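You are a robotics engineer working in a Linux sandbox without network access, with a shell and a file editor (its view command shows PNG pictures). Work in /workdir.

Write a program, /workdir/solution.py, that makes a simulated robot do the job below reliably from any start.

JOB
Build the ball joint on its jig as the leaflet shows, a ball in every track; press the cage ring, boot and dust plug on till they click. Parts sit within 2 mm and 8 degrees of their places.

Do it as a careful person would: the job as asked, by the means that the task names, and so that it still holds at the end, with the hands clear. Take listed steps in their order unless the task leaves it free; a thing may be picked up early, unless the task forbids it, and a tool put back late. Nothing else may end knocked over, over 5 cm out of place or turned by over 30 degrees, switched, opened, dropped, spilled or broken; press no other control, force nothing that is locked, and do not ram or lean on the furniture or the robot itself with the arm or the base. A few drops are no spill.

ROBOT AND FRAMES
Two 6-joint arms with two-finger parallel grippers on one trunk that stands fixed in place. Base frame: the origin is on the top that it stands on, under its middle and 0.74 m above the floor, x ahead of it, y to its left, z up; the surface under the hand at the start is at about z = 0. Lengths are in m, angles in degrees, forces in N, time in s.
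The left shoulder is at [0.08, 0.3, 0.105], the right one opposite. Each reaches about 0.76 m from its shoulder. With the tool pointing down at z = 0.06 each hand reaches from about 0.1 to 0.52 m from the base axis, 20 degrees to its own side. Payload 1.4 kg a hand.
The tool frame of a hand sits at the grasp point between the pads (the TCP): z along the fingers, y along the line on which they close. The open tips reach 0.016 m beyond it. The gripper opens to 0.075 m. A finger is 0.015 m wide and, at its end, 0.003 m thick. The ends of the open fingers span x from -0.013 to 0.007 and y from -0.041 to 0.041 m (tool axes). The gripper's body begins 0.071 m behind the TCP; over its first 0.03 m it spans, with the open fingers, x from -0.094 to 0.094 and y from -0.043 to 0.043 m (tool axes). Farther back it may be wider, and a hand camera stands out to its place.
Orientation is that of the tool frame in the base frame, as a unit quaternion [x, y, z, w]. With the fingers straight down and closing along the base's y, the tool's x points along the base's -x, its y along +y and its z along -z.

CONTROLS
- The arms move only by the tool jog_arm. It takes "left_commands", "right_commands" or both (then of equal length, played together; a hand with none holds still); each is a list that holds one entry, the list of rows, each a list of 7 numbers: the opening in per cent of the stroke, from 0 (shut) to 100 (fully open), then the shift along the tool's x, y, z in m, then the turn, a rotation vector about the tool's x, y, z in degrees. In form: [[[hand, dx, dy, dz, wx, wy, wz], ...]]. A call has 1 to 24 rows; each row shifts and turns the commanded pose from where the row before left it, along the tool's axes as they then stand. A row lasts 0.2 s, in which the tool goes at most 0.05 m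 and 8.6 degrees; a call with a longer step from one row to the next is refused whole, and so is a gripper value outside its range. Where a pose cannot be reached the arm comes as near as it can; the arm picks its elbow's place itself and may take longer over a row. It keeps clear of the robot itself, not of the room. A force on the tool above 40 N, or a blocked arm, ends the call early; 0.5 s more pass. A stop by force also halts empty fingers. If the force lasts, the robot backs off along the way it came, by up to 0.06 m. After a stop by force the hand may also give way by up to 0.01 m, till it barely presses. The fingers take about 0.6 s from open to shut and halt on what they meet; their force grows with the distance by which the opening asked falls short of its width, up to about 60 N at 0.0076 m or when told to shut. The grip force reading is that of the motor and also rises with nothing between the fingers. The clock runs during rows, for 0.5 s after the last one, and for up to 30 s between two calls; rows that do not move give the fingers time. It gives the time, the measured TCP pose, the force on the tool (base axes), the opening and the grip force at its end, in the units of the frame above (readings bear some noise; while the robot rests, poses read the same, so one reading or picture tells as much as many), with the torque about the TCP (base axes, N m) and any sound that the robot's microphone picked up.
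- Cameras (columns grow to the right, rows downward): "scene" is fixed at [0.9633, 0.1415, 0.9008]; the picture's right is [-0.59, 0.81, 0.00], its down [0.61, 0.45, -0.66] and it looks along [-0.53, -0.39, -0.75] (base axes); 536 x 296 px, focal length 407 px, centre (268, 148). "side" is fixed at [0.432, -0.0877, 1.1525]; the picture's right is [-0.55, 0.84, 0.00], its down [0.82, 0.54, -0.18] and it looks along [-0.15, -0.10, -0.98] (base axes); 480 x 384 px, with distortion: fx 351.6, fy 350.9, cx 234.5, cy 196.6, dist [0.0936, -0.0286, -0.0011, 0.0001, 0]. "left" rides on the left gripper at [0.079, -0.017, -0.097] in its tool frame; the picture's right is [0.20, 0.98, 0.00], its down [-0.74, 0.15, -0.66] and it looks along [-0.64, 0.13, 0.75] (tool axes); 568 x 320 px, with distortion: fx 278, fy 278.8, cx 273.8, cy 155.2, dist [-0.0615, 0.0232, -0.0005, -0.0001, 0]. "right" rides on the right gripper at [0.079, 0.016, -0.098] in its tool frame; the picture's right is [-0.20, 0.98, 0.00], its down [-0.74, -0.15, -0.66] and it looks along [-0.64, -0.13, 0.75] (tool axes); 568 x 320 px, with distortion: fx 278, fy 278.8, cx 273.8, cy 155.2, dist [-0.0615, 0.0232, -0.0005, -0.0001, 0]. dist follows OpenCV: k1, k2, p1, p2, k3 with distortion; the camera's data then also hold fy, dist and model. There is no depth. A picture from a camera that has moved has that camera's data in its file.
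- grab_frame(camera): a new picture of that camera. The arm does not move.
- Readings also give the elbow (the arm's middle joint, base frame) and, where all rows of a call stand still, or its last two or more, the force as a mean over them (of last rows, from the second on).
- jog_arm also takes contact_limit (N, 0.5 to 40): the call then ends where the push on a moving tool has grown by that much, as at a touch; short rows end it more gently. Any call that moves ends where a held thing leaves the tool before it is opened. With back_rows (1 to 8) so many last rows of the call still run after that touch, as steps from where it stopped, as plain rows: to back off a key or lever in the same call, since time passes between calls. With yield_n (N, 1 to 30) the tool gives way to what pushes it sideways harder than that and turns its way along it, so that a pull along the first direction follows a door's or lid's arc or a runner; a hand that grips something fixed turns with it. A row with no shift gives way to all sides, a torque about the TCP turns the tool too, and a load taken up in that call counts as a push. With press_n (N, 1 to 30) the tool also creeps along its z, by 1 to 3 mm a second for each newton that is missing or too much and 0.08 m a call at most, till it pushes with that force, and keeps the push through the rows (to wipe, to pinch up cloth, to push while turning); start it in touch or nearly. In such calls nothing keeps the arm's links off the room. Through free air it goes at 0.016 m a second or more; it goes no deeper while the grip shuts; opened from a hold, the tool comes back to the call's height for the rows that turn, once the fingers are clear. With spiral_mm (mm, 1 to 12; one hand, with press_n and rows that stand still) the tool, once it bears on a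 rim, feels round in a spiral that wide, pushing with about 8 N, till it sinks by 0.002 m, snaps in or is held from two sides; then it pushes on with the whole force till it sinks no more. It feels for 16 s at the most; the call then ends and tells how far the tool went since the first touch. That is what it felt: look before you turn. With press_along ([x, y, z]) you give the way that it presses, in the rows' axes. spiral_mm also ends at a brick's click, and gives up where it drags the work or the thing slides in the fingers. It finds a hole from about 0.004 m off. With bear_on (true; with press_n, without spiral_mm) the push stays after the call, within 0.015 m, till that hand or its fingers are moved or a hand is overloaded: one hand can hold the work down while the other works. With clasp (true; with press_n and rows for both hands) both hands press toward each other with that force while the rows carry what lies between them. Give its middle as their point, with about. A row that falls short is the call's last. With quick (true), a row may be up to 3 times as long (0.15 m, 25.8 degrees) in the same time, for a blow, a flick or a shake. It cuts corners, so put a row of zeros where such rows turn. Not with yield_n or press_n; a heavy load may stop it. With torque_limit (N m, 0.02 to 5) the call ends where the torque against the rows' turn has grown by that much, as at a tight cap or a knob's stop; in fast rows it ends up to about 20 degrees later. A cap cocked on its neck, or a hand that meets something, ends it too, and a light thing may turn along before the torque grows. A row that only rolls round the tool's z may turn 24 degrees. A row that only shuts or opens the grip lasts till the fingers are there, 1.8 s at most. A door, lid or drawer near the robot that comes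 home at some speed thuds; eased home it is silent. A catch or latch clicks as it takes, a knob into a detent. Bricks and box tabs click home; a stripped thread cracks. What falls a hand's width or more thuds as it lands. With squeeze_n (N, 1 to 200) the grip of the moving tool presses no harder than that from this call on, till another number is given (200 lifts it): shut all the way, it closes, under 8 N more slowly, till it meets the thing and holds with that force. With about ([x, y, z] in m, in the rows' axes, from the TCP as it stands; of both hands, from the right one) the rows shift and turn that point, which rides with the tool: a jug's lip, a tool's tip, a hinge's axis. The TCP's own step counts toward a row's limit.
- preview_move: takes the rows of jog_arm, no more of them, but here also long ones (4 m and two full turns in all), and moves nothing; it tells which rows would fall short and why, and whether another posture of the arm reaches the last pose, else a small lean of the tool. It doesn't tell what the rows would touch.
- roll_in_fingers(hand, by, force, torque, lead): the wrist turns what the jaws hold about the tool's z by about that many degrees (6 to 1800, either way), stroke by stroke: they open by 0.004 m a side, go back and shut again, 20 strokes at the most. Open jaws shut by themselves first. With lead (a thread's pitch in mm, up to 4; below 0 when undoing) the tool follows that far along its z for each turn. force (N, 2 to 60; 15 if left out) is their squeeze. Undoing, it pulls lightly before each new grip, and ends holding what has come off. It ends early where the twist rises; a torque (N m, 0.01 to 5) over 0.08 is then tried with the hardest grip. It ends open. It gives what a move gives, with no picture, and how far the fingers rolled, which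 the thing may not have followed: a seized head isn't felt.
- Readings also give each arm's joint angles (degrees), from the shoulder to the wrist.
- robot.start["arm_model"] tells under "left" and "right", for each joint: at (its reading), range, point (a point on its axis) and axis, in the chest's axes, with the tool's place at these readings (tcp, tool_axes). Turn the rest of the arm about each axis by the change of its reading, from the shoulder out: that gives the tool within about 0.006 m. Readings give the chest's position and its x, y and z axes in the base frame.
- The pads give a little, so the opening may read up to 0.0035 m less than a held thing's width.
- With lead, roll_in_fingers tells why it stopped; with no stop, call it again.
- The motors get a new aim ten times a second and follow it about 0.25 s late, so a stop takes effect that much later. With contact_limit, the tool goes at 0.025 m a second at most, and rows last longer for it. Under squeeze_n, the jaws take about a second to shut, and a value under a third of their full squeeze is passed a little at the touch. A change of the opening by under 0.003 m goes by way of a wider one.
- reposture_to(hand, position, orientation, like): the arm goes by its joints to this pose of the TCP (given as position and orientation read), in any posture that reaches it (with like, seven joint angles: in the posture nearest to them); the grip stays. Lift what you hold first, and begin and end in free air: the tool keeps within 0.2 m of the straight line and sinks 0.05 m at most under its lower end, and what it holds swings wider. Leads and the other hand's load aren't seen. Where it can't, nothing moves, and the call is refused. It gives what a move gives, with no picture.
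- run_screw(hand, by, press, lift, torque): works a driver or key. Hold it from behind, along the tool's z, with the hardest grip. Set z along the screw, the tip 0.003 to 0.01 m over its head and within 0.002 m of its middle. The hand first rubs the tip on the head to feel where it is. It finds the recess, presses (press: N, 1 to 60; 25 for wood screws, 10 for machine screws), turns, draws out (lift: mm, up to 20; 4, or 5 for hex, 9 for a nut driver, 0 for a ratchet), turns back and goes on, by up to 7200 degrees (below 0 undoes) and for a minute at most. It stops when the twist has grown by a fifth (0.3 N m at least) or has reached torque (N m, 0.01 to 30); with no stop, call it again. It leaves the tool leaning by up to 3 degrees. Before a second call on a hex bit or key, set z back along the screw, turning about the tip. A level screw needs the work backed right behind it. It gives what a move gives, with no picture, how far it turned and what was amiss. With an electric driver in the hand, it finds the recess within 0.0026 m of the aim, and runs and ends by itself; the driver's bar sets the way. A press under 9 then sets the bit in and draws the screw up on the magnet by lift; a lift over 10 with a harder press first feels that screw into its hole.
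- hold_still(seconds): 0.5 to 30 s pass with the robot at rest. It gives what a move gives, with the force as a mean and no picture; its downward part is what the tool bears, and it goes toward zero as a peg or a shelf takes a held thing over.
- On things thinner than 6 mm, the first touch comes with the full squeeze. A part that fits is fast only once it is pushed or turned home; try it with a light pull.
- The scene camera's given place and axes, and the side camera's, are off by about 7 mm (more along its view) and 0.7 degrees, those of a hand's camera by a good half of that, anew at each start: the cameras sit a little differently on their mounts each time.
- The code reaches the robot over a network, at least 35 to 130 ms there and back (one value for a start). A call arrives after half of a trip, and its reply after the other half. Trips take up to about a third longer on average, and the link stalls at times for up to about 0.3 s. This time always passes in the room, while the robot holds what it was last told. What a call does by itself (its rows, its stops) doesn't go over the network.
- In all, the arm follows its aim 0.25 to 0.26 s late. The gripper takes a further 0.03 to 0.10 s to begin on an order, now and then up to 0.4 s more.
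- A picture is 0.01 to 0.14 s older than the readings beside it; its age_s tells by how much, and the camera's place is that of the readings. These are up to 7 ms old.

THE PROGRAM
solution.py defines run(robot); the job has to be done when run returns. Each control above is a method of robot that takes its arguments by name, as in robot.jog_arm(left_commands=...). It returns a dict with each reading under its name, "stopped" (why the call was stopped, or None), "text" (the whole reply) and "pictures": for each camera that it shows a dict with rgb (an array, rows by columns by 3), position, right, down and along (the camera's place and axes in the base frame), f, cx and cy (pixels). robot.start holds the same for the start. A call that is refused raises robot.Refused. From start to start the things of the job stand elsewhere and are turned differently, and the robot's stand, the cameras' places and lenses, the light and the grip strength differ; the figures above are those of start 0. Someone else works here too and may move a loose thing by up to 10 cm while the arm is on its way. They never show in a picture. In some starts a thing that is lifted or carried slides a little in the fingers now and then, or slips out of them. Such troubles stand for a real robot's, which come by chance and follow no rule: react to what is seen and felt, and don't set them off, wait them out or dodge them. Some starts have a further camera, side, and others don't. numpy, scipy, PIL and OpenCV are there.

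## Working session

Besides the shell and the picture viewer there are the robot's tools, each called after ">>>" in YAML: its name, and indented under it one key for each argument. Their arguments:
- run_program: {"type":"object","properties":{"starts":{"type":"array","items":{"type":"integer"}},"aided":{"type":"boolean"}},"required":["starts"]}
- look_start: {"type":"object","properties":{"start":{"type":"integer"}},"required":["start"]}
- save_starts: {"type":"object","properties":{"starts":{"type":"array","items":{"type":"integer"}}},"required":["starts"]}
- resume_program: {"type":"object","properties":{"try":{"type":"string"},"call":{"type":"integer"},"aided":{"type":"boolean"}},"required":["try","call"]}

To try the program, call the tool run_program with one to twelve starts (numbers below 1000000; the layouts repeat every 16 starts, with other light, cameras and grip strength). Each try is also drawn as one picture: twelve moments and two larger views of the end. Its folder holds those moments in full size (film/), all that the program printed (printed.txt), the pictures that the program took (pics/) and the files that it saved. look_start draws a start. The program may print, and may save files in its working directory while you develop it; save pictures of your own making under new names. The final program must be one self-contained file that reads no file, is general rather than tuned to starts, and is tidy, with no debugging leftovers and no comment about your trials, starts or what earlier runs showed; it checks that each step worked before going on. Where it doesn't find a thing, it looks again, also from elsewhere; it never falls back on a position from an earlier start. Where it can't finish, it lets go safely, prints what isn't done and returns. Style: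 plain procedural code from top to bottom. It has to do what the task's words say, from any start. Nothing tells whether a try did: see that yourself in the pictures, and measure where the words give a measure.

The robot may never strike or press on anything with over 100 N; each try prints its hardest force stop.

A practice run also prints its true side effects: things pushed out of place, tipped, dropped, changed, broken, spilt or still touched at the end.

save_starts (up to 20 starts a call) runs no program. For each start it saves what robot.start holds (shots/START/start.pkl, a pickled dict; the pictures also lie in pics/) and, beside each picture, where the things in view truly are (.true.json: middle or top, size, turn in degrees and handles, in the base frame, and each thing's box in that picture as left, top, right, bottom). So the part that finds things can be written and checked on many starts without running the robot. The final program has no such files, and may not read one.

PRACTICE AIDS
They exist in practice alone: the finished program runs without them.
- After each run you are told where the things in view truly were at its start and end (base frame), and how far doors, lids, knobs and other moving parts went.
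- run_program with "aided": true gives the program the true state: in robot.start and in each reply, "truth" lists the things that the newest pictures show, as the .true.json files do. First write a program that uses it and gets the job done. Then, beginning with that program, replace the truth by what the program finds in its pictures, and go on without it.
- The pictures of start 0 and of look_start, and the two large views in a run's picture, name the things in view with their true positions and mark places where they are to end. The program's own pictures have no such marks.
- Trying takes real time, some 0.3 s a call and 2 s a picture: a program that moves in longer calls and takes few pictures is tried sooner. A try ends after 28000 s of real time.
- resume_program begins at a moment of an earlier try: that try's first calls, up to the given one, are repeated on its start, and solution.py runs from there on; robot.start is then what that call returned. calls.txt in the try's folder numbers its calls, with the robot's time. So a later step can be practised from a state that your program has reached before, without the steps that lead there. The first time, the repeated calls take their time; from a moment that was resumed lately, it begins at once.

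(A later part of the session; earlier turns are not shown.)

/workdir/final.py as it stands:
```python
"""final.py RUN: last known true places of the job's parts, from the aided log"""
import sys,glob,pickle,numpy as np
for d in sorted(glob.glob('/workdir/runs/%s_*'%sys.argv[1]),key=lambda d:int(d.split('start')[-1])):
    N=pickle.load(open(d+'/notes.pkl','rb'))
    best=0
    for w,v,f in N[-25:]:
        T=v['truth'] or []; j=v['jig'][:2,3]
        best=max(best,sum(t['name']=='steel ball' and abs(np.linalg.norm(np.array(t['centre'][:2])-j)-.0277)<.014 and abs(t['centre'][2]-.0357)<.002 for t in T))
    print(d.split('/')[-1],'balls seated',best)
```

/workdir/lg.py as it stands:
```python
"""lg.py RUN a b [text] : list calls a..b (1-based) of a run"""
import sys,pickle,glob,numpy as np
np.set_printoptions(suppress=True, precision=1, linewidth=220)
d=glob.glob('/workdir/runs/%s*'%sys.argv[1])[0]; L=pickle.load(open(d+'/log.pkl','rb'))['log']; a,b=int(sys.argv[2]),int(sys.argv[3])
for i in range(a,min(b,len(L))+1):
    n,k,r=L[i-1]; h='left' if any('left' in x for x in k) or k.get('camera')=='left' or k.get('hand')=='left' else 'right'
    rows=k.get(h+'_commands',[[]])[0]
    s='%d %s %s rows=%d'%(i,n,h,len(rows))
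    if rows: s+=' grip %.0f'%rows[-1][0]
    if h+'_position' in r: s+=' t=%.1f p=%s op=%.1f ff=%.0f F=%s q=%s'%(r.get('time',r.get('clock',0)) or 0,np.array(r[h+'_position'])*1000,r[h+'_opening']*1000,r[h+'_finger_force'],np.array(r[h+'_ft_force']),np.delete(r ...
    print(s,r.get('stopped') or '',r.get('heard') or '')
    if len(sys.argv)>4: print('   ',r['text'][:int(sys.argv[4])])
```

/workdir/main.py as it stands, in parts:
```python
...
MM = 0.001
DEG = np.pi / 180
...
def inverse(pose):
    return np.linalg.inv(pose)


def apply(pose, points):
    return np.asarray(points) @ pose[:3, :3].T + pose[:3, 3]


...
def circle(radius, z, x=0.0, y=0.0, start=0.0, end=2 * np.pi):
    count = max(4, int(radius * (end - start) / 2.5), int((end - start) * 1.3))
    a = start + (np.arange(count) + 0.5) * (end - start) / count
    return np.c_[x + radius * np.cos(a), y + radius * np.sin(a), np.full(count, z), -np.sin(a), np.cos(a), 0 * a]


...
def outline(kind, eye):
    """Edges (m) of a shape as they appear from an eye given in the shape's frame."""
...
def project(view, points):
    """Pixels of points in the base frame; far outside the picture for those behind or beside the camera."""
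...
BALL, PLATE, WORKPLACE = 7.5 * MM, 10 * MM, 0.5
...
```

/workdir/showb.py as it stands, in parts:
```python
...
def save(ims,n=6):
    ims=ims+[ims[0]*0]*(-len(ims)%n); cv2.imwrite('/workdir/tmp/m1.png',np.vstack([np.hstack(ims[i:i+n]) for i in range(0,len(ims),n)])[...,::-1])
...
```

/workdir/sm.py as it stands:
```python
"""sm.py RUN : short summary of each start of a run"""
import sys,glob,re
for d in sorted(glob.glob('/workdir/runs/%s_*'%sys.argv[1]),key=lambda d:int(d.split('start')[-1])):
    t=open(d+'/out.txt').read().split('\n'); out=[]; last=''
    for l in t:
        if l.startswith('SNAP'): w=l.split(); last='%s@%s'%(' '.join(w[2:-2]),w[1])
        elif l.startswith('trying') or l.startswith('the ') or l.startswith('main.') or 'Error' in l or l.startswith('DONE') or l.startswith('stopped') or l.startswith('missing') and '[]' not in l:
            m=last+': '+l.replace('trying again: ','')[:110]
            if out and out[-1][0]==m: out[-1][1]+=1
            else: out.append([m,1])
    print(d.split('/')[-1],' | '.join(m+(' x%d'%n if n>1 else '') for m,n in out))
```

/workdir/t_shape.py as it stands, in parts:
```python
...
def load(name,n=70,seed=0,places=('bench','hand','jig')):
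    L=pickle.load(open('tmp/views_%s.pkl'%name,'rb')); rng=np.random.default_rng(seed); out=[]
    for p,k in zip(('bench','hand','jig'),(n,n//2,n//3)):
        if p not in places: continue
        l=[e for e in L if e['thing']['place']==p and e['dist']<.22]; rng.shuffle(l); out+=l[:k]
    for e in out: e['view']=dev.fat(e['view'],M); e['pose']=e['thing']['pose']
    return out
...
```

>>> run_program:
  starts: [47,16,24,18]
  aided: true

```text
start 47: the program ran to its end; ended at 631 s after 552 calls; force stops 0; side effects: none; picture: runs/022_start47/film.png
truly, at the start (base frame, m): outer race middle [0.138, -0.089, 0.013], turned 79.0 degrees; ball cage middle [0.34, -0.249, 0.009], turned -149.0 degrees; inner race middle [0.469, 0.022, 0.017], turned 168.0 degrees; steel ball middle [0.649, -0.136, 0.008], turned -124.0 degrees; steel ball middle [0.479, -0.085, 0.008], turned 93.0 degrees; steel ball middle [0.383, -0.047, 0.018], turned -68.0 degrees; steel ball middle [0.665, -0.185, 0.008], turned -160.0 degrees; steel ball middle [0.429, -0.035, 0.008], turned 26.0 degrees; steel ball middle [0.543, 0.058, 0.008], turned -63.0 degrees; cage ring middle [0.132, 0.053, 0.006], turned -158.0 degrees; rubber boot middle [0.345, 0.133, 0.035], turned -161.0 degrees; dust plug middle [0.334, -0.165, 0.015], turned -166.0 degrees; leaflet middle [0.353, 0.347, 0.133], turned -2.0 degrees; ball holder middle [0.565, -0.037, 0.005], turned 0.0 degrees; stepped jaw middle [0.719, -0.033, 0.012], turned 4.0 degrees
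truly, at the end (base frame, m): outer race middle [0.33, -0.017, 0.033], turned 60.0 degrees; ball cage middle [0.33, -0.018, 0.034], turned -60.0 degrees; inner race middle [0.33, -0.017, 0.042], turned -180.0 degrees; steel ball middle [0.357, -0.017, 0.036], turned -132.0 degrees; steel ball middle [0.344, -0.041, 0.036], turned 167.0 degrees; steel ball middle [0.302, -0.017, 0.036], turned -136.0 degrees; steel ball middle [0.344, 0.006, 0.036], turned -111.0 degrees; steel ball middle [0.316, -0.041, 0.036], turned 38.0 degrees; steel ball middle [0.316, 0.007, 0.036], turned 12.0 degrees; cage ring middle [0.33, -0.018, 0.05], turned 128.0 degrees; rubber boot middle [0.33, -0.017, 0.074], turned -176.0 degrees; dust plug middle [0.33, -0.017, 0.113], turned -153.0 degrees; leaflet middle [0.353, 0.347, 0.133], turned -2.0 degrees; roller middle [-0.112, -0.172, 0.016], turned 0.0 degrees
DONE

start 16: the program ran to its end; ended at 669 s after 568 calls; force stops 0; side effects: none; picture: runs/022_start16/film.png
truly, at the start (base frame, m): outer race middle [0.179, -0.026, 0.013], turned -32.0 degrees; ball cage middle [0.103, 0.092, 0.009], turned 113.0 degrees; inner race middle [0.482, -0.084, 0.017], turned 26.0 degrees; steel ball middle [0.535, -0.151, 0.008], turned 123.0 degrees; steel ball middle [0.268, -0.021, 0.018], turned -158.0 degrees; steel ball middle [0.297, -0.145, 0.008], turned 9.0 degrees; steel ball middle [0.637, -0.135, 0.008], turned 61.0 degrees; steel ball middle [0.17, 0.059, 0.008], turned 82.0 degrees; steel ball middle [0.237, 0.082, 0.008], turned 37.0 degrees; cage ring middle [0.207, -0.194, 0.006], turned 121.0 degrees; rubber boot middle [0.454, 0.085, 0.035], turned -126.0 degrees; dust plug middle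 [0.386, -0.139, 0.015], turned -134.0 degrees; ball holder middle [0.565, -0.037, 0.005], turned 0.0 degrees; stepped jaw middle [0.719, 0.083, 0.012], turned 3.0 degrees; stepped jaw middle [0.719, 0.027, 0.012], turned -6.0 degrees; stepped jaw middle [0.719, -0.033, 0.012], turned 4.0 degrees
truly, at the end (base frame, m): outer race middle [0.33, -0.017, 0.033], turned -60.0 degrees; ball cage middle [0.33, -0.017, 0.034], turned 60.0 degrees; inner race middle [0.33, -0.017, 0.042], turned 120.0 degrees; steel ball middle [0.357, -0.017, 0.036], turned 106.0 degrees; steel ball middle [0.316, -0.041, 0.036], turned 74.0 degrees; steel ball middle [0.302, -0.017, 0.036], turned -14.0 degrees; steel ball middle [0.344, 0.007, 0.036], turned 126.0 degrees; steel ball middle [0.317, 0.007, 0.036], turned 111.0 degrees; steel ball middle [0.344, -0.041, 0.036], turned -55.0 degrees; cage ring middle [0.33, -0.017, 0.05], turned 134.0 degrees; rubber boot middle [0.33, -0.017, 0.074], turned -140.0 degrees; dust plug middle [0.33, -0.017, 0.113], turned -117.0 degrees; roller middle [-0.112, -0.172, 0.016], turned 0.0 degrees
DONE

start 24: the program ran to its end; ended at 619 s after 565 calls; force stops 0; side effects: none; picture: runs/022_start24/film.png
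truly, at the start (base frame, m): outer race middle [0.383, -0.222, 0.013], turned 5.0 degrees; ball cage middle [0.339, 0.08, 0.009], turned 68.0 degrees; inner race middle [0.124, 0.037, 0.017], turned -96.0 degrees; steel ball middle [0.192, 0.144, 0.008], turned 162.0 degrees; steel ball middle [0.575, -0.237, 0.008], turned 51.0 degrees; steel ball middle [0.483, -0.097, 0.008], turned -9.0 degrees; steel ball middle [0.472, 0.0, 0.008], turned 78.0 degrees; steel ball middle [0.639, -0.027, 0.008], turned 162.0 degrees; steel ball middle [0.43, 0.007, 0.008], turned 80.0 degrees; cage ring middle [0.197, -0.128, 0.006], turned 165.0 degrees; rubber boot middle [0.548, 0.096, 0.035], turned -135.0 degrees; dust plug middle [0.231, -0.039, 0.015], turned -112.0 degrees; leaflet middle [0.463, 0.321, 0.133], turned -9.0 degrees; ball holder middle [0.565, -0.037, 0.005], turned 0.0 degrees; stepped jaw middle [0.719, 0.083, 0.012], turned 3.0 degrees; stepped jaw middle [0.719, 0.027, 0.012], turned -6.0 degrees
truly, at the end (base frame, m): outer race middle [0.33, -0.017, 0.033], turned 60.0 degrees; ball cage middle [0.33, -0.017, 0.034], turned 60.0 degrees; inner race middle [0.33, -0.017, 0.042], turned -120.0 degrees; steel ball middle [0.358, -0.017, 0.035], turned 94.0 degrees; steel ball middle [0.344, 0.007, 0.036], turned 98.0 degrees; steel ball middle [0.344, -0.041, 0.036], turned 89.0 degrees; steel ball middle [0.302, -0.017, 0.036], turned 106.0 degrees; steel ball middle [0.317, 0.007, 0.036], turned -122.0 degrees; steel ball middle [0.317, -0.041, 0.036], turned 98.0 degrees; cage ring middle [0.33, -0.017, 0.05], turned 165.0 degrees; rubber boot middle [0.33, -0.017, 0.074], turned -165.0 degrees; dust plug middle [0.33, -0.017, 0.113],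 turned -105.0 degrees; leaflet middle [0.463, 0.321, 0.133], turned -9.0 degrees; roller middle [-0.112, -0.172, 0.016], turned 0.0 degrees
DONE

start 18: the program ran to its end; ended at 535 s after 531 calls; force stops 0; side effects: none; picture: runs/022_start18/film.png
truly, at the start (base frame, m): outer race middle [0.179, 0.531, 0.013], turned 73.0 degrees; ball cage middle [0.16, 0.213, 0.009], turned -130.0 degrees; inner race middle [0.411, 0.57, 0.017], turned 141.0 degrees; steel ball middle [0.288, 0.12, 0.008], turned 92.0 degrees; steel ball middle [0.344, 0.342, 0.008], turned 113.0 degrees; steel ball middle [0.425, -0.1, 0.008], turned -112.0 degrees; steel ball middle [0.167, 0.084, 0.008], turned -171.0 degrees; steel ball middle [0.556, 0.029, 0.008], turned 111.0 degrees; cage ring middle [0.369, 0.136, 0.006], turned -82.0 degrees; rubber boot middle [0.393, 0.028, 0.035], turned -180.0 degrees; dust plug middle [0.136, 0.403, 0.015], turned -168.0 degrees; leaflet middle [0.569, 0.285, 0.133], turned -85.0 degrees; stepped jaw middle [0.383, -0.119, 0.012], turned -87.0 degrees; stepped jaw middle [0.327, -0.119, 0.012], turned -96.0 degrees; leaflet middle [0.617, -0.4, 0.133], turned -90.0 degrees; stepped jaw middle [0.267, -0.119, 0.012], turned -86.0 degrees
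truly, at the end (base frame, m): outer race middle [0.283, 0.27, 0.033], turned 30.0 degrees; ball cage middle [0.283, 0.27, 0.034], turned 151.0 degrees; inner race middle [0.283, 0.27, 0.042], turned 90.0 degrees; steel ball middle [0.259, 0.256, 0.036], turned 137.0 degrees; steel ball middle [0.283, 0.297, 0.036], turned -106.0 degrees; steel ball middle [0.307, 0.256, 0.036], turned -142.0 degrees; steel ball middle [0.283, 0.243, 0.036], turned 21.0 degrees; cage ring middle [0.283, 0.27, 0.05], turned -83.0 degrees; rubber boot middle [0.283, 0.27, 0.074], turned -134.0 degrees; dust plug middle [0.283, 0.27, 0.113], turned 88.0 degrees; stepped jaw middle [0.383, -0.119, 0.012], turned -87.0 degrees; stepped jaw middle [0.327, -0.119, 0.012], turned -96.0 degrees; leaflet middle [0.617, -0.4, 0.133], turned -90.0 degrees; stepped jaw middle [0.267, -0.119, 0.012], turned -86.0 degrees; roller middle [0.128, 0.712, 0.016], turned -90.0 degrees; probe cradle middle [0.408, -0.552, 0.018], turned -87.0 degrees
DONE
```

```bash
cd /workdir; python3 sm.py 022; python3 final.py 022; grep -h "shut on ball" runs/022_*/out.txt | cut -d' ' -f5- | tr '\n' ';'; echo; grep -h " ball [-0-9]" runs/022_*/out.txt | awk '{printf "%s/%s ",$4,$5}'; echo; grep -c tracks runs/022_*/out.txt
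```

```text
022_start16 : the fingers missed the ball | : the ball is not where it was seen | inner race@122: the right arm was stopped (stopped in row 9 (right hand): the held thing left the tool; the commanded pose is  | inner race@122: the inner race is not in its place | end@566: DONE
022_start18 end@529: DONE
022_start24 ball@239: the right arm fell short | boot@424: the boot does not go in | end@561: DONE
022_start47 : the fingers missed the ball | end@550: DONE
022_start16 balls seated 6
022_start18 balls seated 6
022_start24 balls seated 6
022_start47 balls seated 3
 shut on ball 0.0 tips 0.1 ; shut on ball cage 54.9 tips 8.2 ; shut on ball 14.0 tips 0.2 ; shut on ball 14.0 tips 0.1 ; shut on ball 13.7 tips 2.1 ; shut on ball 14.0 tips 0.3 ; shut on ball 14.0 tips 0.4 ; shut on ball 14.0 tips 0.8 ; shut on ball 14.0 tips 0.1 ; shut on ball 13.6 tips 0.6 ; shut on ball cage 54.9 tips 7.0 ; shut on ball 14.0 tips -0.1 ; shut on ball 14.0 tips 0.5 ; shut on ball 14.0 tips 0.1 ; shut on ball 14.0 tips 0.2 ; shut on ball 13.6 tips -0.1 ; shut on ball 13.6 tips 1.0 ; shut on ball cage 55.0 tips 5.6 ; shut on ball 13.8 tips 0.9 ; shut on ball 13.8 tips 0.4 ; shut on ball 13.8 tips 0.0 ; shut on ball 13.9 tips 0.3 ; shut on ball 13.6 tips 0.8 ; shut on ball 13.9 tips -0.4 ; shut on ball 0.0 tips 0.3 ; shut on ball 13.7 tips 0.1 ; shut on ball cage 54.9 tips 7.3 ; shut on ball 13.7 tips 0.9 ; shut on ball 14.0 tips 0.2 ; shut on ball 13.7 tips 0.3 ; shut on ball 13.7 tips 0.4 ; shut on ball 13.7 tips 0.1 ; shut on ball 13.7 tips 0.4 ;
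7.7/1.23 6.8/1.29 5.0/1.31 ball/0.0 -4.6/0.47 6.0/1.39 6.9/1.51 7.8/1.46 ball/14.0 ball/0.00 ball/0.00 ball/0.00 2.9/1.13 4.4/1.34 8.0/1.47 ball/14.0 ball/0.00 ball/0.00 ball/0.00 2.1/1.18 6.1/1.49 6.4/1.38 ball/13.7 ball/0.00 ball/0.00 ball/0.00 3.9/1.21 9.3/1.55 10.1/1.40 ball/14.0 ball/0.00 ball/0.00 ball/0.00 2.2/0.95 3.6/1.15 6.0/1.46 ball/14.0 ball/0.00 ball/0.00 ball/0.00 5.5/1.12 4.0/1.17 6.9/1.47 ball/14.0 ball/0.00 ball/0.00 ball/0.00 3.1/1.07 4.0/1.21 4.1/1.12 ball/14.0 ball/0.00 0.6/1.06 0.6/1.06 0.8/1.25 ball/13.6 ball/0.00 3.4/1.18 7.1/1.40 8.3/1.48 ball/14.0 ball/0.00 ball/0.00 ball/0.00 3.6/1.18 6.2/1.41 8.5/1.41 ball/14.0 ball/0.00 ball/0.00 ball/0.00 4.0/1.15 7.0/1.39 7.4/1.53 ball/14.0 ball/0.00 ball/0.00 ball/0.00 4.4/1.23 9.2/1.52 7.6/1.40 ball/14.0 ball/0.00 ball/0.00 ball/0.00 6.6/1.36 8.2/1.56 8.0/1.52 ball/13.6 ball/0.00 ball/0.00 ball/0.00 0.7/0.91 2.2/1.22 -2.5/1.21 ball/13.6 ball/0.00 ball/0.00 ball/0.00 3.5/1.06 7.0/1.40 8.9/1.56 ball/13.8 ball/0.00 ball/0.00 ball/0.00 2.9/0.95 5.6/1.28 7.4/1.40 ball/13.8 ball/0.00 ball/0.00 ball/0.00 4.4/1.10 6.8/1.39 10.6/1.53 ball/13.8 ball/0.00 ball/0.00 ball/0.00 4.7/1.22 4.3/1.21 9.9/1.59 8.1/1.45 ball/13.9 ball/0.00 ball/0.00 ball/0.00 2.6/0.86 -0.6/0.91 -0.2/1.15 ball/13.6 ball/0.00 ball/0.00 ball/0.00 3.2/0.93 3.4/1.13 5.9/1.28 ball/13.9 ball/0.00 ball/0.00 ball/0.00 5.5/1.31 3.4/1.43 -1.3/1.25 ball/0.0 4.7/1.20 0.0/0.86 -0.7/0.91 -1.5/1.01 ball/13.7 ball/0.00 4.1/1.15 7.7/1.50 10.0/1.63 ball/13.7 ball/0.00 ball/0.00 ball/0.00 ball/0.00 3.5/1.20 6.4/1.49 9.1/1.53 ball/14.0 ball/0.00 ball/0.00 ball/0.00 6.6/1.26 7.1/1.41 10.4/1.66 ball/13.7 ball/0.00 ball/0.00 ball/0.00 2.7/0.99 2.0/1.23 2.1/1.34 ball/13.7 ball/0.00 ball/0.00 ball/0.00 4.4/1.05 3.7/1.27 5.6/1.51 ball/13.7 ball/0.00 ball/0.00 ball/0.00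 4.4/1.06 3.5/1.24 7.0/1.52 ball/13.7 ball/0.00 ball/0.00 ball/0.00 
runs/022_start16/out.txt:10
runs/022_start18/out.txt:6
runs/022_start24/out.txt:10
runs/022_start47/out.txt:9
```

View /workdir/runs/022_start47/film.png

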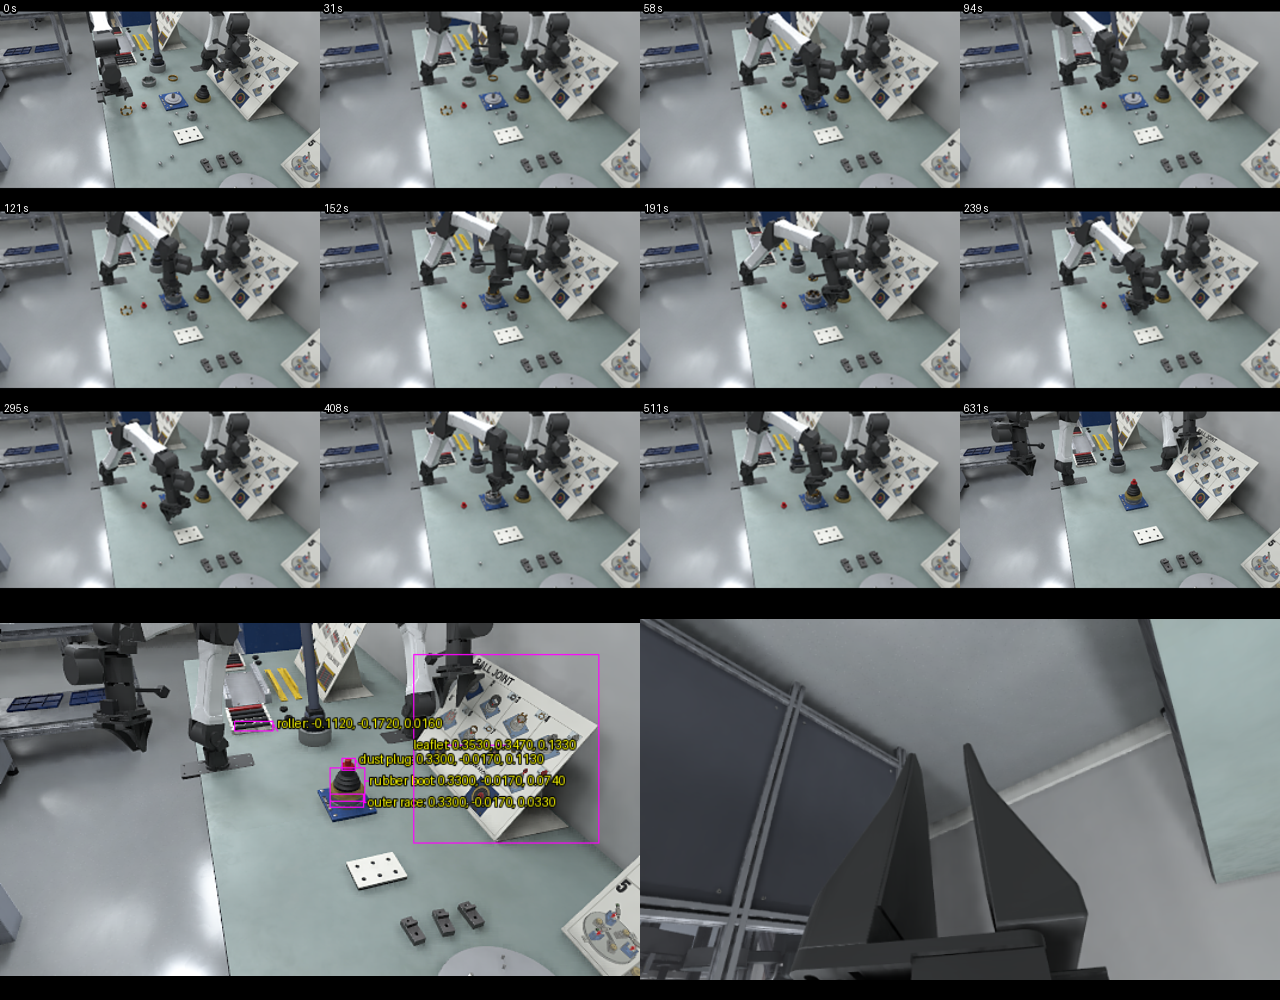

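```bash
cd /workdir && grep -n -B22 -A6 "missed the ball" runs/022_start16/out.txt | cut -c1-170 | grep -v observe; grep -n -B16 -A22 "missed the ball" runs/022_start47/out.txt | cut -c1-170| grep -v observe
```

```text
2-7 #1 jig 0.74 550 [318.04 -23.49 -12.45] y-28.5 t3.0 
3-10 #2 jig 0.83 517 [338.41 -10.99   5.25] y-27.7 t0.9 
4-13 #3 jig 0.80 558 [341.05 -13.24  -0.23] y-29.4 t0.3 
5-17 #4 jig 0.84 516 [337.06  -9.6    0.33] y-29.0 t0.6 
6-20 #5 jig 0.82 562 [342.24 -13.4   -0.39] y-29.3 t0.3 
7-23 #6 jig 0.82 551 [337.9  -11.84  -2.19] y-29.1 t0.2 
13-27 #12 ball 7.7 1.23 0 [277.83 -15.03  11.09] y0.0 t0.0 TRUE c [268. -21.  18.] d [9.83 5.97 0.59] yaw -8.0 tilt 0
14-27     ball at [278.6  -15.15  10.  ] 
15-29 #13 ball 6.8 1.29 0 [277.18 -15.41   8.95] y0.0 t0.0 TRUE c [268. -21.  18.] d [ 9.18  5.59 -1.55] yaw -8.0 tilt 0
16-29     ball at [277.44 -15.29   9.59] 
17-32     touch step 5.7 of 4.9 tips 17.8 
18-33     touch step 3.3 of 4.9 tips 14.5 
19-34     touch step 4.5 of 4.9 tips 10.0 
20-35     touch step 0.2 of 4.9 tips 9.8 
21-38 #14 ball 5.0 1.31 0 [276.42 -15.89   9.14] y0.0 t0.0 TRUE c [268. -21.  18.] d [ 8.42  5.11 -1.36] yaw -8.0 tilt 0
22-38     ball at [276.51 -15.58   9.77] 
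23-43     shut on ball 0.0 tips 0.1 
24:trying again: the fingers missed the ball
25-50 #15 ball -4.6 0.47 0 [298.65 -24.    25.91] y0.0 t0.0 TRUE c [242.  10.   8.] d [ 56.65 -34.    25.41] yaw 11.0 tilt 99
27-trying again: the ball is not where it was seen
28-missing []
29-SNAP 51 outer race clock 71.3
30-55 #17 outer race 0.63 395 [187.63 -20.69   1.82] y-0.8 t0.9 TRUE c [179. -26.  13.] d [8.57 5.12 1.82] yaw -2.0 tilt 0
7-22 #6 jig 0.85 450 [352.04 -12.     1.69] y-29.6 t0.4 
14-31 #13 ball 5.5 1.31 0 [409.2  -38.98   4.05] y0.0 t0.0 TRUE c [429. -35.   8.] d [-19.8   -3.98   3.55] yaw -4.0 tilt 0
15-31     ball at [405.36 -40.27  10.  ] 
16-33 #14 ball 3.4 1.43 0 [405.28 -39.93  10.03] y0.0 t0.0 TRUE c [383. -47.  18.] d [22.28  7.07 -0.47] yaw 22.0 tilt 0
17-33     ball at [405.26 -40.05  10.08] 
18-34     touch step 5.3 of 6.0 tips 19.3 
19-35     touch step 0.1 of 6.0 tips 19.2 
20-38 #15 ball -1.3 1.25 0 [396.32 -42.05  17.36] y0.0 t0.0 TRUE c [383. -47.  18.] d [13.32  4.95  6.86] yaw 22.0 tilt 0
21-38     ball at [396.3  -42.5   19.04] 
22-42     shut on ball 0.0 tips 0.3 
23:trying again: the fingers missed the ball
24-49 #16 ball 4.7 1.20 0 [403.22 -18.81  -1.25] y0.0 t0.0 TRUE c [379. -20.  18.] d [ 24.22   1.19 -11.75] yaw -23.0 tilt 139
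25-49     ball at [401.82 -14.98  10.  ] 
26-53 #17 ball 0.0 0.86 0 [401.71 -13.58   9.69] y0.0 t0.0 TRUE c [379. -20.  18.] d [22.71  6.42 -0.81] yaw -23.0 tilt 139
27-53     ball at [401.47 -13.54  10.  ] 
28-55 #18 ball -0.7 0.91 0 [401.47 -13.54  10.  ] y0.0 t0.0 TRUE c [379. -20.  18.] d [22.47  6.46 -0.5 ] yaw -23.0 tilt 139
29-55     ball at [401.47 -13.54  10.  ] 
30-57     touch step 5.1 of 6.2 tips 20.5 
31-58     touch step 5.6 of 6.2 tips 15.0 
32-59     touch step 4.9 of 6.2 tips 10.0 
33-60     touch step 0.7 of 6.2 tips 9.4 
34-63 #19 ball -1.5 1.01 0 [402.32 -12.97   9.6 ] y0.0 t0.0 TRUE c [379. -20.  18.] d [23.32  7.03 -0.9 ] yaw -23.0 tilt 139
35-63     ball at [402.26 -13.27   9.4 ] 
36-67     shut on ball 13.7 tips 0.1 
37-69 #20 held ball 0.00 0 [401.22 -13.53  24.58] y0.3 t0.6 TRUE c [378. -20.  33.] d [23.15  6.45 -0.92] yaw -24.0 tilt 140
38-missing []
39-SNAP 77 outer race clock 101.5
40-81 #21 outer race 0.68 381 [162.23 -83.28   1.84] y-11.0 t0.7 TRUE c [138. -89.  13.] d [24.19  5.57  1.84] yaw -11.0 tilt 0
41-83 #22 outer race 0.70 375 [161.24 -84.45   0.07] y-11.0 t0.2 TRUE c [138. -89.  13.] d [23.27  4.53  0.07] yaw -11.0 tilt 0
42-85 #23 outer race 0.69 347 [160.95 -83.83   0.12] y-10.9 t0.2 TRUE c [138. -89.  13.] d [22.93  5.13  0.12] yaw -11.0 tilt 0
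43-86     shut on outer race 11.8 tips 9.1 
44-88 #24 held outer race 0.69 322 [159.15 -83.84  15.94] y-10.6 t0.3 TRUE c [137. -89.  28.] d [22.11  5.23  0.94] yaw -11.0 tilt 1
45-94 #25 held outer race 0.73 321 [355.04 -13.36  60.46] y-29.3 t0.7 TRUE c [333. -19.  74.] d [21.9   5.58 -0.54] yaw -30.0 tilt 0
```

```bash
cd /workdir && sed -n '/SNAP.*boot/,/SNAP.*plug/p' runs/022_start24/out.txt | cut -c1-150
```

```text
SNAP 424 boot clock None
429 #145 jig 0.77 951 [334.32  -3.29  -2.25] y-25.0 t1.6 
432 #146 jig 0.77 907 [334.74 -12.37  -0.62] y-29.1 t0.4 
435 #147 jig 0.72 873 [338.14 -15.39  -0.82] y-29.4 t0.5 
438 #148 jig 0.76 849 [331.03 -14.91   0.04] y-29.4 t0.5 
443 #149 jig 0.64 883 [338.14 -11.37  -2.66] y-29.2 t0.3 
443 #150 observe b-89,-109:0.09 b106,-325:0.03 boot552,99:0.19 plug235,-35:0.25 b580,-93:0.04 b285,-57:0.01 
443 #151 observe b-89,-109:0.09 b106,-325:0.03 boot552,99:0.19 b580,-93:0.04 plug236,-37:0.29 
443 #152 observe b-89,-109:0.09 b106,-325:0.03 b580,-93:0.04 plug236,-37:0.29 boot551,98:0.34 b736,23:0.05 
443 #153 observe b-89,-109:0.09 b580,-93:0.04 plug236,-37:0.29 boot551,98:0.34 b736,23:0.05 b532,-79:0.02 
443 #154 observe b-89,-109:0.09 b580,-93:0.04 plug236,-37:0.29 boot551,98:0.34 b736,23:0.05 b532,-79:0.02 
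448 #155 boot 0.79 279 [554.28  99.46  -1.74] y0.0 t0.3 TRUE c [548.  96.  35.] d [ 6.22  3.62 -1.99] yaw 15.0 tilt 0
450 #156 boot 0.76 254 [555.35  98.76  -0.19] y0.1 t0.7 TRUE c [548.  96.  35.] d [ 7.04  3.03 -0.45] yaw 15.0 tilt 0
452 #157 boot 0.79 308 [554.44  99.6   -0.95] y0.0 t0.4 TRUE c [548.  96.  35.] d [ 6.26  3.77 -1.2 ] yaw 15.0 tilt 0
456     shut on boot 31.4 tips 51.8 
458 #158 held boot 0.74 283 [551.59  95.92  21.16] y-0.1 t0.6 TRUE c [545.  93.  55.] d [6.26 3.11 0.9 ] yaw 15.0 tilt 0
464 #159 held boot 0.79 282 [334.01 -13.65  69.93] y-29.7 t0.2 TRUE c [328. -15. 104.] d [6.06 1.26 0.68] yaw -15.0 tilt 1
464 #160 jig 0.73 26 [335.24 -16.5    0.72] y-29.6 t0.3 
469 #161 held boot 0.78 282 [334.54 -15.13  52.69] y-29.4 t0.5 TRUE c [329. -18.  88.] d [ 5.7   3.11 -0.56] yaw -14.0 tilt 0
469 #162 jig 0.74 44 [334.67 -14.29  -0.1 ] y-29.8 t0.3 
469  off [ 0.19 -0.96 52.78] 0.3 tilt 0.3 
476 #163 held boot 0.78 282 [335.79 -13.64  52.75] y-29.8 t0.3 TRUE c [330. -16.  87.] d [5.68 2.18 0.5 ] yaw -15.0 tilt 1
476 #164 jig 0.75 41 [335.77 -15.71   0.18] y-29.8 t0.2 
476  off [-0.87  1.64 52.56] -0.0 tilt 0.5 
483 #165 held boot 0.78 282 [335.32 -12.84  52.96] y-29.4 t0.6 TRUE c [330. -16.  87.] d [5.16 2.82 0.71] yaw -15.0 tilt 1
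483 #166 jig 0.76 40 [335.95 -14.62  -0.44] y-29.5 t0.1 
483  off [-1.39  1.2  53.38] 0.1 tilt 0.7 
490 #167 held boot 0.78 282 [336.6  -15.32  51.27] y-29.6 t0.2 TRUE c [330. -18.  85.] d [6.66 2.81 1.02] yaw -15.0 tilt 0
490 #168 jig 0.77 44 [336.47 -14.8   -0.01] y-29.5 t0.1 
490  off [ 0.49 -0.41 51.26] -0.1 tilt 0.2 
492 #169 held boot 0.78 282 [337.04 -15.17  49.06] y-29.5 t0.6 TRUE c [332. -17.  83.] d [4.75 2.08 0.8 ] yaw -15.0 tilt 1
492 #170 jig 0.76 41 [334.33 -14.64   0.19] y-29.7 t0.3 
492  down [ 2.47  0.75 48.88] 0.1 tilt 0.7 of 43.5  
496 #171 held boot 0.79 282 [337.06 -14.71  48.81] y-29.5 t0.5 TRUE c [332. -17.  83.] d [4.81 2.38 0.56] yaw -15.0 tilt 0
496 #172 jig 0.78 43 [335.88 -15.01  -0.6 ] y-29.7 t0.1 
496  down [ 0.93  0.79 49.36] 0.1 tilt 0.4 of 43.5  
499 #173 held boot 0.79 282 [336.34 -14.54  49.33] y-29.5 t0.3 TRUE c [332. -17.  83.] d [4.16 2.52 1.08] yaw -15.0 tilt 0
499 #174 jig 0.79 43 [335.61 -14.93  -0.23] y-29.7 t0.1 
499  down [ 0.48  0.62 49.53] 0.1 tilt 0.3 of 43.5  
503 #175 held boot 0.78 282 [336.35 -14.5   49.58] y-29.5 t0.4 TRUE c [331. -17.  83.] d [5.21 2.66 1.33] yaw -14.0 tilt 0
503 #176 jig 0.74 44 [335.32 -14.05   0.74] y-29.5 t0.0 
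503  down [ 1.09  0.16 48.89] 0.1 tilt 0.4 of 43.5  
trying again: the boot does not go in
508 #177 held boot 0.79 281 [335.55 -14.16  70.84] y-29.7 t0.3 TRUE c [331. -17. 105.] d [4.46 2.68 0.59] yaw -15.0 tilt 0
508 #178 jig 0.74 22 [335.69 -14.9    0.32] y-29.6 t0.1 
513 #179 jig 0.72 472 [334.92 -15.95   1.18] y-29.4 t0.3 
519 #180 held boot 0.78 281 [335.69 -14.54  53.36] y-29.5 t0.2 TRUE c [330. -17.  88.] d [5.69 2.56 0.11] yaw -14.0 tilt 0
519 #181 jig 0.78 39 [335.85 -14.84   0.03] y-29.7 t0.1 
519  off [-0.22  0.14 53.32] 0.1 tilt 0.1 
521 #182 held boot 0.79 281 [336.68 -15.07  46.29] y-29.4 t0.4 TRUE c [331. -18.  81.] d [5.73 3.19 0.04] yaw -14.0 tilt 0
521 #183 jig 0.75 50 [334.94 -13.94   0.02] y-29.6 t0.2 
521  down [ 1.96 -0.14 46.29] 0.2 tilt 0.5 of 43.5  
522  press 5 [-0.6  -0.51 38.38] snap 
526 #184 jig 0.78 238 [335.42 -15.44  -0.09] y-29.7 t0.2 
526 #185 mounted boot 0.77 215 [335.37 -14.45  39.26] y-29.6 t0.1 TRUE c [330. -17.  74.] d [5.35 2.62 0.01] yaw -15.0 tilt 0
SNAP 526 dust plug clock None
```

```bash
cd /workdir && cat show.py | head -30; python3 - <<'E'
import pickle,numpy as np,cv2,main as M,dev
from main import *
ims=[]
for r,ids in (('022_start16',(12,13,14,15)),('022_start47',(13,14,15,18,19))):
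    N=pickle.load(open('runs/%s/notes.pkl'%r,'rb'))
    for i in ids:
        w,v,f=N[i]; c=project(v,apply(f['pose'],[0,0,BALL])); im=cv2.getRectSubPix(v['rgb'],(201,141),(float(c[0]),float(c[1]))); im=cv2.resize((255*(im/255.)**.75).astype('uint8'),None,fx=2.2,fy=2.2,interpolation=cv2.INTER_CUBIC)
        e=outline('ball',apply(inverse(f['pose']),v['camera'][:3,3]))
        for p in project(v,apply(f['pose'],e[::2,:3])): cv2.circle(im,tuple(int(x) for x in np.round((p-c+[100.5,70.5])*2.2-.5)),1,(255,0,0),-1)
        im=im[::-1,::-1].copy(); cv2.putText(im,'%s %d'%(r,i),(3,12),0,.45,(255,255,0),1); ims.append(im)
        print(r,i,(inverse(v['tool'])@f['pose']@[0,0,BALL,1])[:3]/MM,v['opening'],np.arccos(-v['tool'][2,2])/DEG, (inverse(v['jig'])@v['tool'])[:3,3]/MM,(inverse(v['jig'])@v['tool'])[:3,1])
from showb import save
save(ims,3)
E
python3 lg.py 022_start16 36 46 200
```

```text
"""show.py RUN ids... : overlay montage of notes (crop with c=)"""
import sys,pickle,glob,cv2,numpy as np,main as M,dev
d=glob.glob('/workdir/runs/%s*'%sys.argv[1])[0]; N=pickle.load(open(d+'/notes.pkl','rb')); ims=[]; o=dict(a.split('=') for a in sys.argv[2:] if '=' in a)
for a in [a for a in sys.argv[2:] if '=' not in a]:
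    what,v,fit=N[int(a.rstrip('r'))]; im=dev.overlay(v,what,None if a.endswith('r') else fit,M)
    if 'full' not in o:
        c=(M.project(v,M.apply(v['tool'],[0,0,.03]))*2); c=np.array([1136,640])-c; r=int(o.get('r',200)); im=cv2.getRectSubPix(im,(2*r,2*r),(float(c[0]),float(c[1])))
        im=cv2.resize(im,(int(o.get('s',400)),)*2,interpolation=cv2.INTER_AREA if 2*r>int(o.get('s',400)) else cv2.INTER_CUBIC)
    else: im=cv2.resize(im,None,fx=float(o['full']),fy=float(o['full']),interpolation=cv2.INTER_AREA)
    cv2.putText(im,a+' '+what[:22],(3,14),0,.5,(255,255,0),1); ims.append(im)
n=int(o.get('n',4 if 'full' not in o else 2)); n=min(n,len(ims)); ims+=[ims[0]*0]*(-len(ims)%n)
cv2.imwrite('/workdir/tmp/m1.png',np.vstack([np.hstack(ims[i:i+n]) for i in range(0,len(ims),n)])[...,::-1])
022_start16 12 [-4.91  2.18 51.43] 0.0294 5.009368596534859 [-3.88 70.21 69.4 ] [ 1.   -0.01 -0.01]
022_start16 13 [ 2.07 -0.01 31.32] 0.0294 4.996553007083342 [-2.66 62.13 47.83] [ 1.   -0.02  0.01]
022_start16 14 [ 0.04 -1.96 12.73] 0.0294 5.14071849282721 [-1.03 63.3  29.33] [ 1.   -0.02  0.01]
022_start16 15 [-21.79 -15.16  42.43] 0.0291 10.161205711988895 [-3.83 71.81 71.41] [0.97 0.24 0.01]
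022_start47 13 [ 8.67 -0.84 59.92] 0.0291 10.491857301783561 [-26.5  -52.44  72.04] [ 0.87  0.5  -0.  ]
022_start47 14 [-1.48  0.44 24.49] 0.0291 9.753266398825902 [-29.96 -46.26  41.42] [ 0.87  0.49 -0.01]
022_start47 15 [-1.42  0.44 12.43] 0.0291 9.551472958620264 [-31.18 -39.28  36.87] [0.87 0.49 0.01]
022_start47 18 [ 1.94  0.34 31.7 ] 0.0291 10.463249271571089 [ -0.87 -43.6   49.02] [ 1.   -0.01  0.  ]
022_start47 19 [-3.25 -0.91 11.82] 0.0291 10.012838405572008 [  0.92 -43.06  28.17] [ 1.   -0.01  0.  ]
36 jog_arm right rows=3 grip 39 t=50.1 p=[268.2 -28.9  31.2] op=29.4 ff=0 F=[-0.4 -2.  -3.8] q=[49.6 23.9 96.5 59.2 95.5 48.8]  
    clock: 50.1
left_position: [0.3994, 0.2945, 0.1205]
left_orientation: [-0.001, 1.0, -0.005, -0.002]
left_ft_force: [0.4, -0.2, 1.0]
left_torque: [-0.01, -0.02, 0.0]
left_opening: 0.075
left_finger_for
37 jog_arm right rows=1 grip 39 t=51.0 p=[272.9 -26.4  31. ] op=29.4 ff=0 F=[-1.4  1.2 -2.4] q=[49.  24.  96.4 58.2 94.8 48.5]  
    clock: 51.0
left_position: [0.3994, 0.2945, 0.1205]
left_orientation: [-0.001, 1.0, -0.005, -0.002]
left_ft_force: [0.5, -0.3, -0.3]
left_torque: [-0.01, -0.03, 0.0]
left_opening: 0.075
left_finger_fo
38 grab_frame right rows=0  
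    taken
39 jog_arm right rows=2 grip 39 t=52.6 p=[269.1 -27.6  30.2] op=29.4 ff=0 F=[-1.1 -3.3 -1.2] q=[49.3 23.4 97.4 57.8 94.7 48.2]  
    clock: 52.6
left_position: [0.3994, 0.2945, 0.1205]
left_orientation: [-0.001, 1.0, -0.005, -0.002]
left_ft_force: [-0.5, 0.2, 0.8]
left_torque: [0.02, -0.02, 0.03]
left_opening: 0.075
left_finger_for
40 jog_arm right rows=2 grip 39 t=53.6 p=[267.3 -29.3  32.3] op=29.4 ff=0 F=[-2.8 -3.6 -2.1] q=[49.5 23.4 97.  58.9 95.1 48.7]  
    clock: 53.6
left_position: [0.3994, 0.2945, 0.1205]
left_orientation: [-0.001, 1.0, -0.005, -0.002]
left_ft_force: [-0.6, -0.2, -0.5]
left_torque: [0.01, -0.05, -0.02]
left_opening: 0.075
left_finger_
41 jog_arm right rows=1 grip 39 t=54.5 p=[270.7 -30.   32.8] op=29.4 ff=0 F=[-2.6 -1.3 -0.4] q=[49.  23.8 96.3 59.3 95.1 48.7]  
    clock: 54.5
left_position: [0.3994, 0.2945, 0.1205]
left_orientation: [-0.001, 1.0, -0.005, -0.002]
left_ft_force: [-0.1, 0.0, 0.0]
left_torque: [0.02, 0.04, -0.02]
left_opening: 0.075
left_finger_for
42 jog_arm right rows=2 grip 39 t=55.5 p=[269.4 -28.1  27.4] op=29.4 ff=0 F=[ 0.6 -2.2  3.2] q=[49.5 24.  97.3 57.8 95.4 48.9]  
    clock: 55.5
left_position: [0.3994, 0.2945, 0.1205]
left_orientation: [-0.001, 1.0, -0.005, -0.002]
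left_ft_force: [0.5, 0.3, -0.7]
left_torque: [-0.03, 0.02, -0.01]
left_opening: 0.075
left_finger_fo
43 jog_arm right rows=1 grip 0 t=57.8 p=[270.4 -25.6  27.3] op=0.0 ff=2 F=[1.6 0.7 3.4] q=[49.5 24.  97.3 57.2 95.2 49. ]  
    clock: 57.8
left_position: [0.3994, 0.2945, 0.1205]
left_orientation: [-0.001, 1.0, -0.005, -0.002]
left_ft_force: [-1.0, -0.1, -0.8]
left_mean force: [0.01, 0.12, 0.16]
left_torque: [0.03, -0.03, 0.0
44 jog_arm right rows=1 grip 39 t=58.9 p=[269.4 -30.6  27.6] op=28.8 ff=0 F=[ 1.3 -1.4  3.8] q=[49.4 23.9 97.3 58.4 95.9 48.9]  
    clock: 58.9
left_position: [0.3994, 0.2945, 0.1205]
left_orientation: [-0.001, 1.0, -0.005, -0.002]
left_ft_force: [-0.1, -0.1, 0.2]
left_mean force: [-0.06, 0.19, -0.2]
left_torque: [0.03, 0.03, 0.0]
45 jog_arm right rows=3 grip 39 t=60.1 p=[269.4 -30.7  27.6] op=28.8 ff=0 F=[0.7 0.4 4.1] q=[49.4 23.9 97.3 58.4 95.9 48.9]  
    clock: 60.1
left_position: [0.3994, 0.2945, 0.1205]
left_orientation: [-0.001, 1.0, -0.005, -0.002]
left_ft_force: [0.8, -0.8, 0.4]
left_mean force: [-0.18, -0.02, -0.4]
left_torque: [-0.05, 0.02, 0.0
46 jog_arm right rows=9 grip 39 t=62.6 p=[267.3 -31.4  76.3] op=29.1 ff=0 F=[ 0.1 -0.6 -2.8] q=[49.8 21.6 89.2 69.1 96.1 48.9]  
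    clock: 62.6
left_position: [0.3994, 0.2945, 0.1205]
left_orientation: [-0.001, 1.0, -0.005, -0.002]
left_ft_force: [-1.0, -0.5, 0.6]
left_torque: [-0.01, 0.03, 0.0]
left_opening: 0.075
left_finger_for
```

View /workdir/tmp/m1.png

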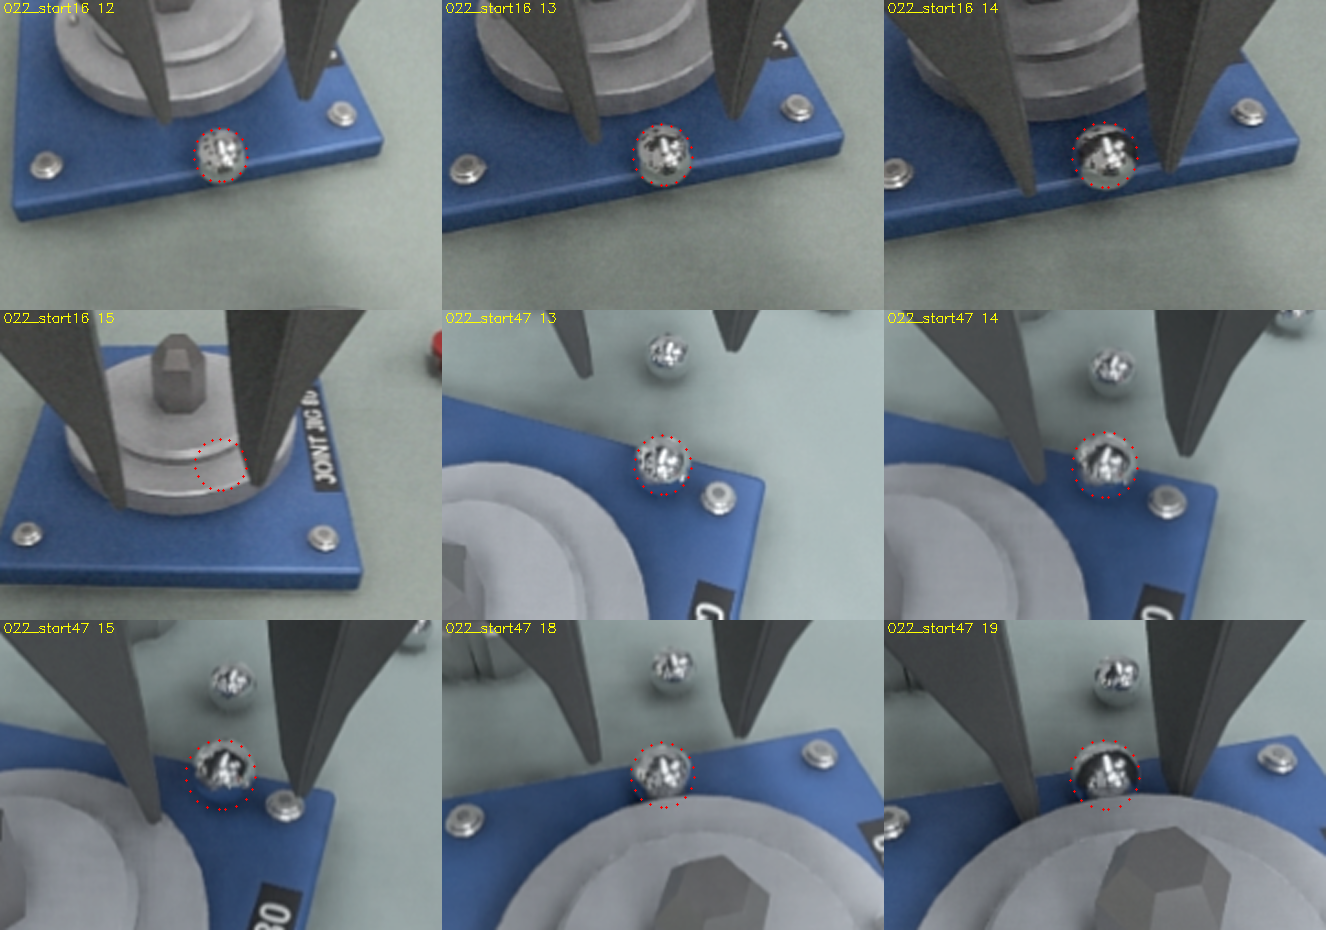

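```bash
cd /workdir && cat > seatstat.py <<'E'
import sys,glob,re,collections
for kind in ('outer race','ball cage','inner race','cage ring','boot','dust plug'):
    out=[]
    for r in sys.argv[1:]:
      for d in sorted(glob.glob('/workdir/runs/%s_*'%r)):
        t=open(d+'/out.txt').read()
        m=re.search(r'SNAP \d+ %s clock(.*?)(SNAP|$)'%kind,t,re.S)
        if not m: continue
        seq=''.join('o' if ' off [' in l else 'D' if ' down [' in l else 'p' if ' press ' in l else '!' if l.startswith('trying') else '' for l in m.group(1).split('\n'))
        out.append(seq if seq.count('D')==1 and '!' not in seq else '%s<%s>'%(seq,d.split('/')[-1].replace('_start','/')))
    print(kind,' '.join(out))
E
python3 seatstat.py 017 018 019 020 022
```

```text
outer race oD ooD oD oD ooD oD !oD<018/2> ooDD<018/4> ooooD ooD oD ooooDD<019/2> oD oD oooDD<019/8> oD oD oDD<020/11> oD oD !ooD<020/29> oooDD<020/31> oooD ooooDD<022/18> oDD<022/24> ooD
ball cage oDD<017/0> oD oDD<017/3> ooDD<017/6> oooDD<018/0> oDD<018/14> oDD<018/2> ooD oooD ooDD<019/10> !ooDD<019/11> oD oDD<019/4> oDD<019/5> oDD<019/8> oDDD<019/9> ooooDD<020/10> ooD oD !oD<020/28> oDD<020/29> ooooDDD<020/31> oD oooD oDD<022/24> oDD<022/47>
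inner race oDD<017/0> oD oD oD oDD<018/0> oD oD oD !oD<019/1> oD oD oD oD oD oDD<019/8> !oD<019/9> oDD<020/10> oD oD oD !oDD<020/29> oD !oDD<022/16> oD oD oDD<022/47>
cage ring oDD<017/3> ooooD oDp ooDp ooDp oDp oDp oD ooDp oDp oDp oDDD<019/9> oDDp<020/10> oD oDp oDp ooDDp<020/29> ooDp oDp oDp ooDDDDpp<022/24> ooDp
boot oDppppp oDp ooDDDD!ooDpppp<018/0> oDppp oDp oooo!oooo!oooo!ooooDDDDpp<019/1> !!!!!!!!!!!!!!<019/11> oooDpp oDp ooDp oooo!oooo!oooo!oooDpp<019/8> oooo!oooo!oDDDp<019/9> oooDp oDpp oDp oooDDDD!oDpp<020/28> oDp ooDp oDDDDp<022/16> oDp ooooDDDD!oDp<022/24> oDp
dust plug !!oDppp<017/3> oDppp ooooDpp ooDpp <018/4> oDpp oDpp !!!!oDpp<019/4> oDpp oDpp oDpp ooooDpp oDpp oDppp ooDpp ooDpp oDpp oooDDpp<022/16> oDpp oDDpp<022/24> ooDpp
```

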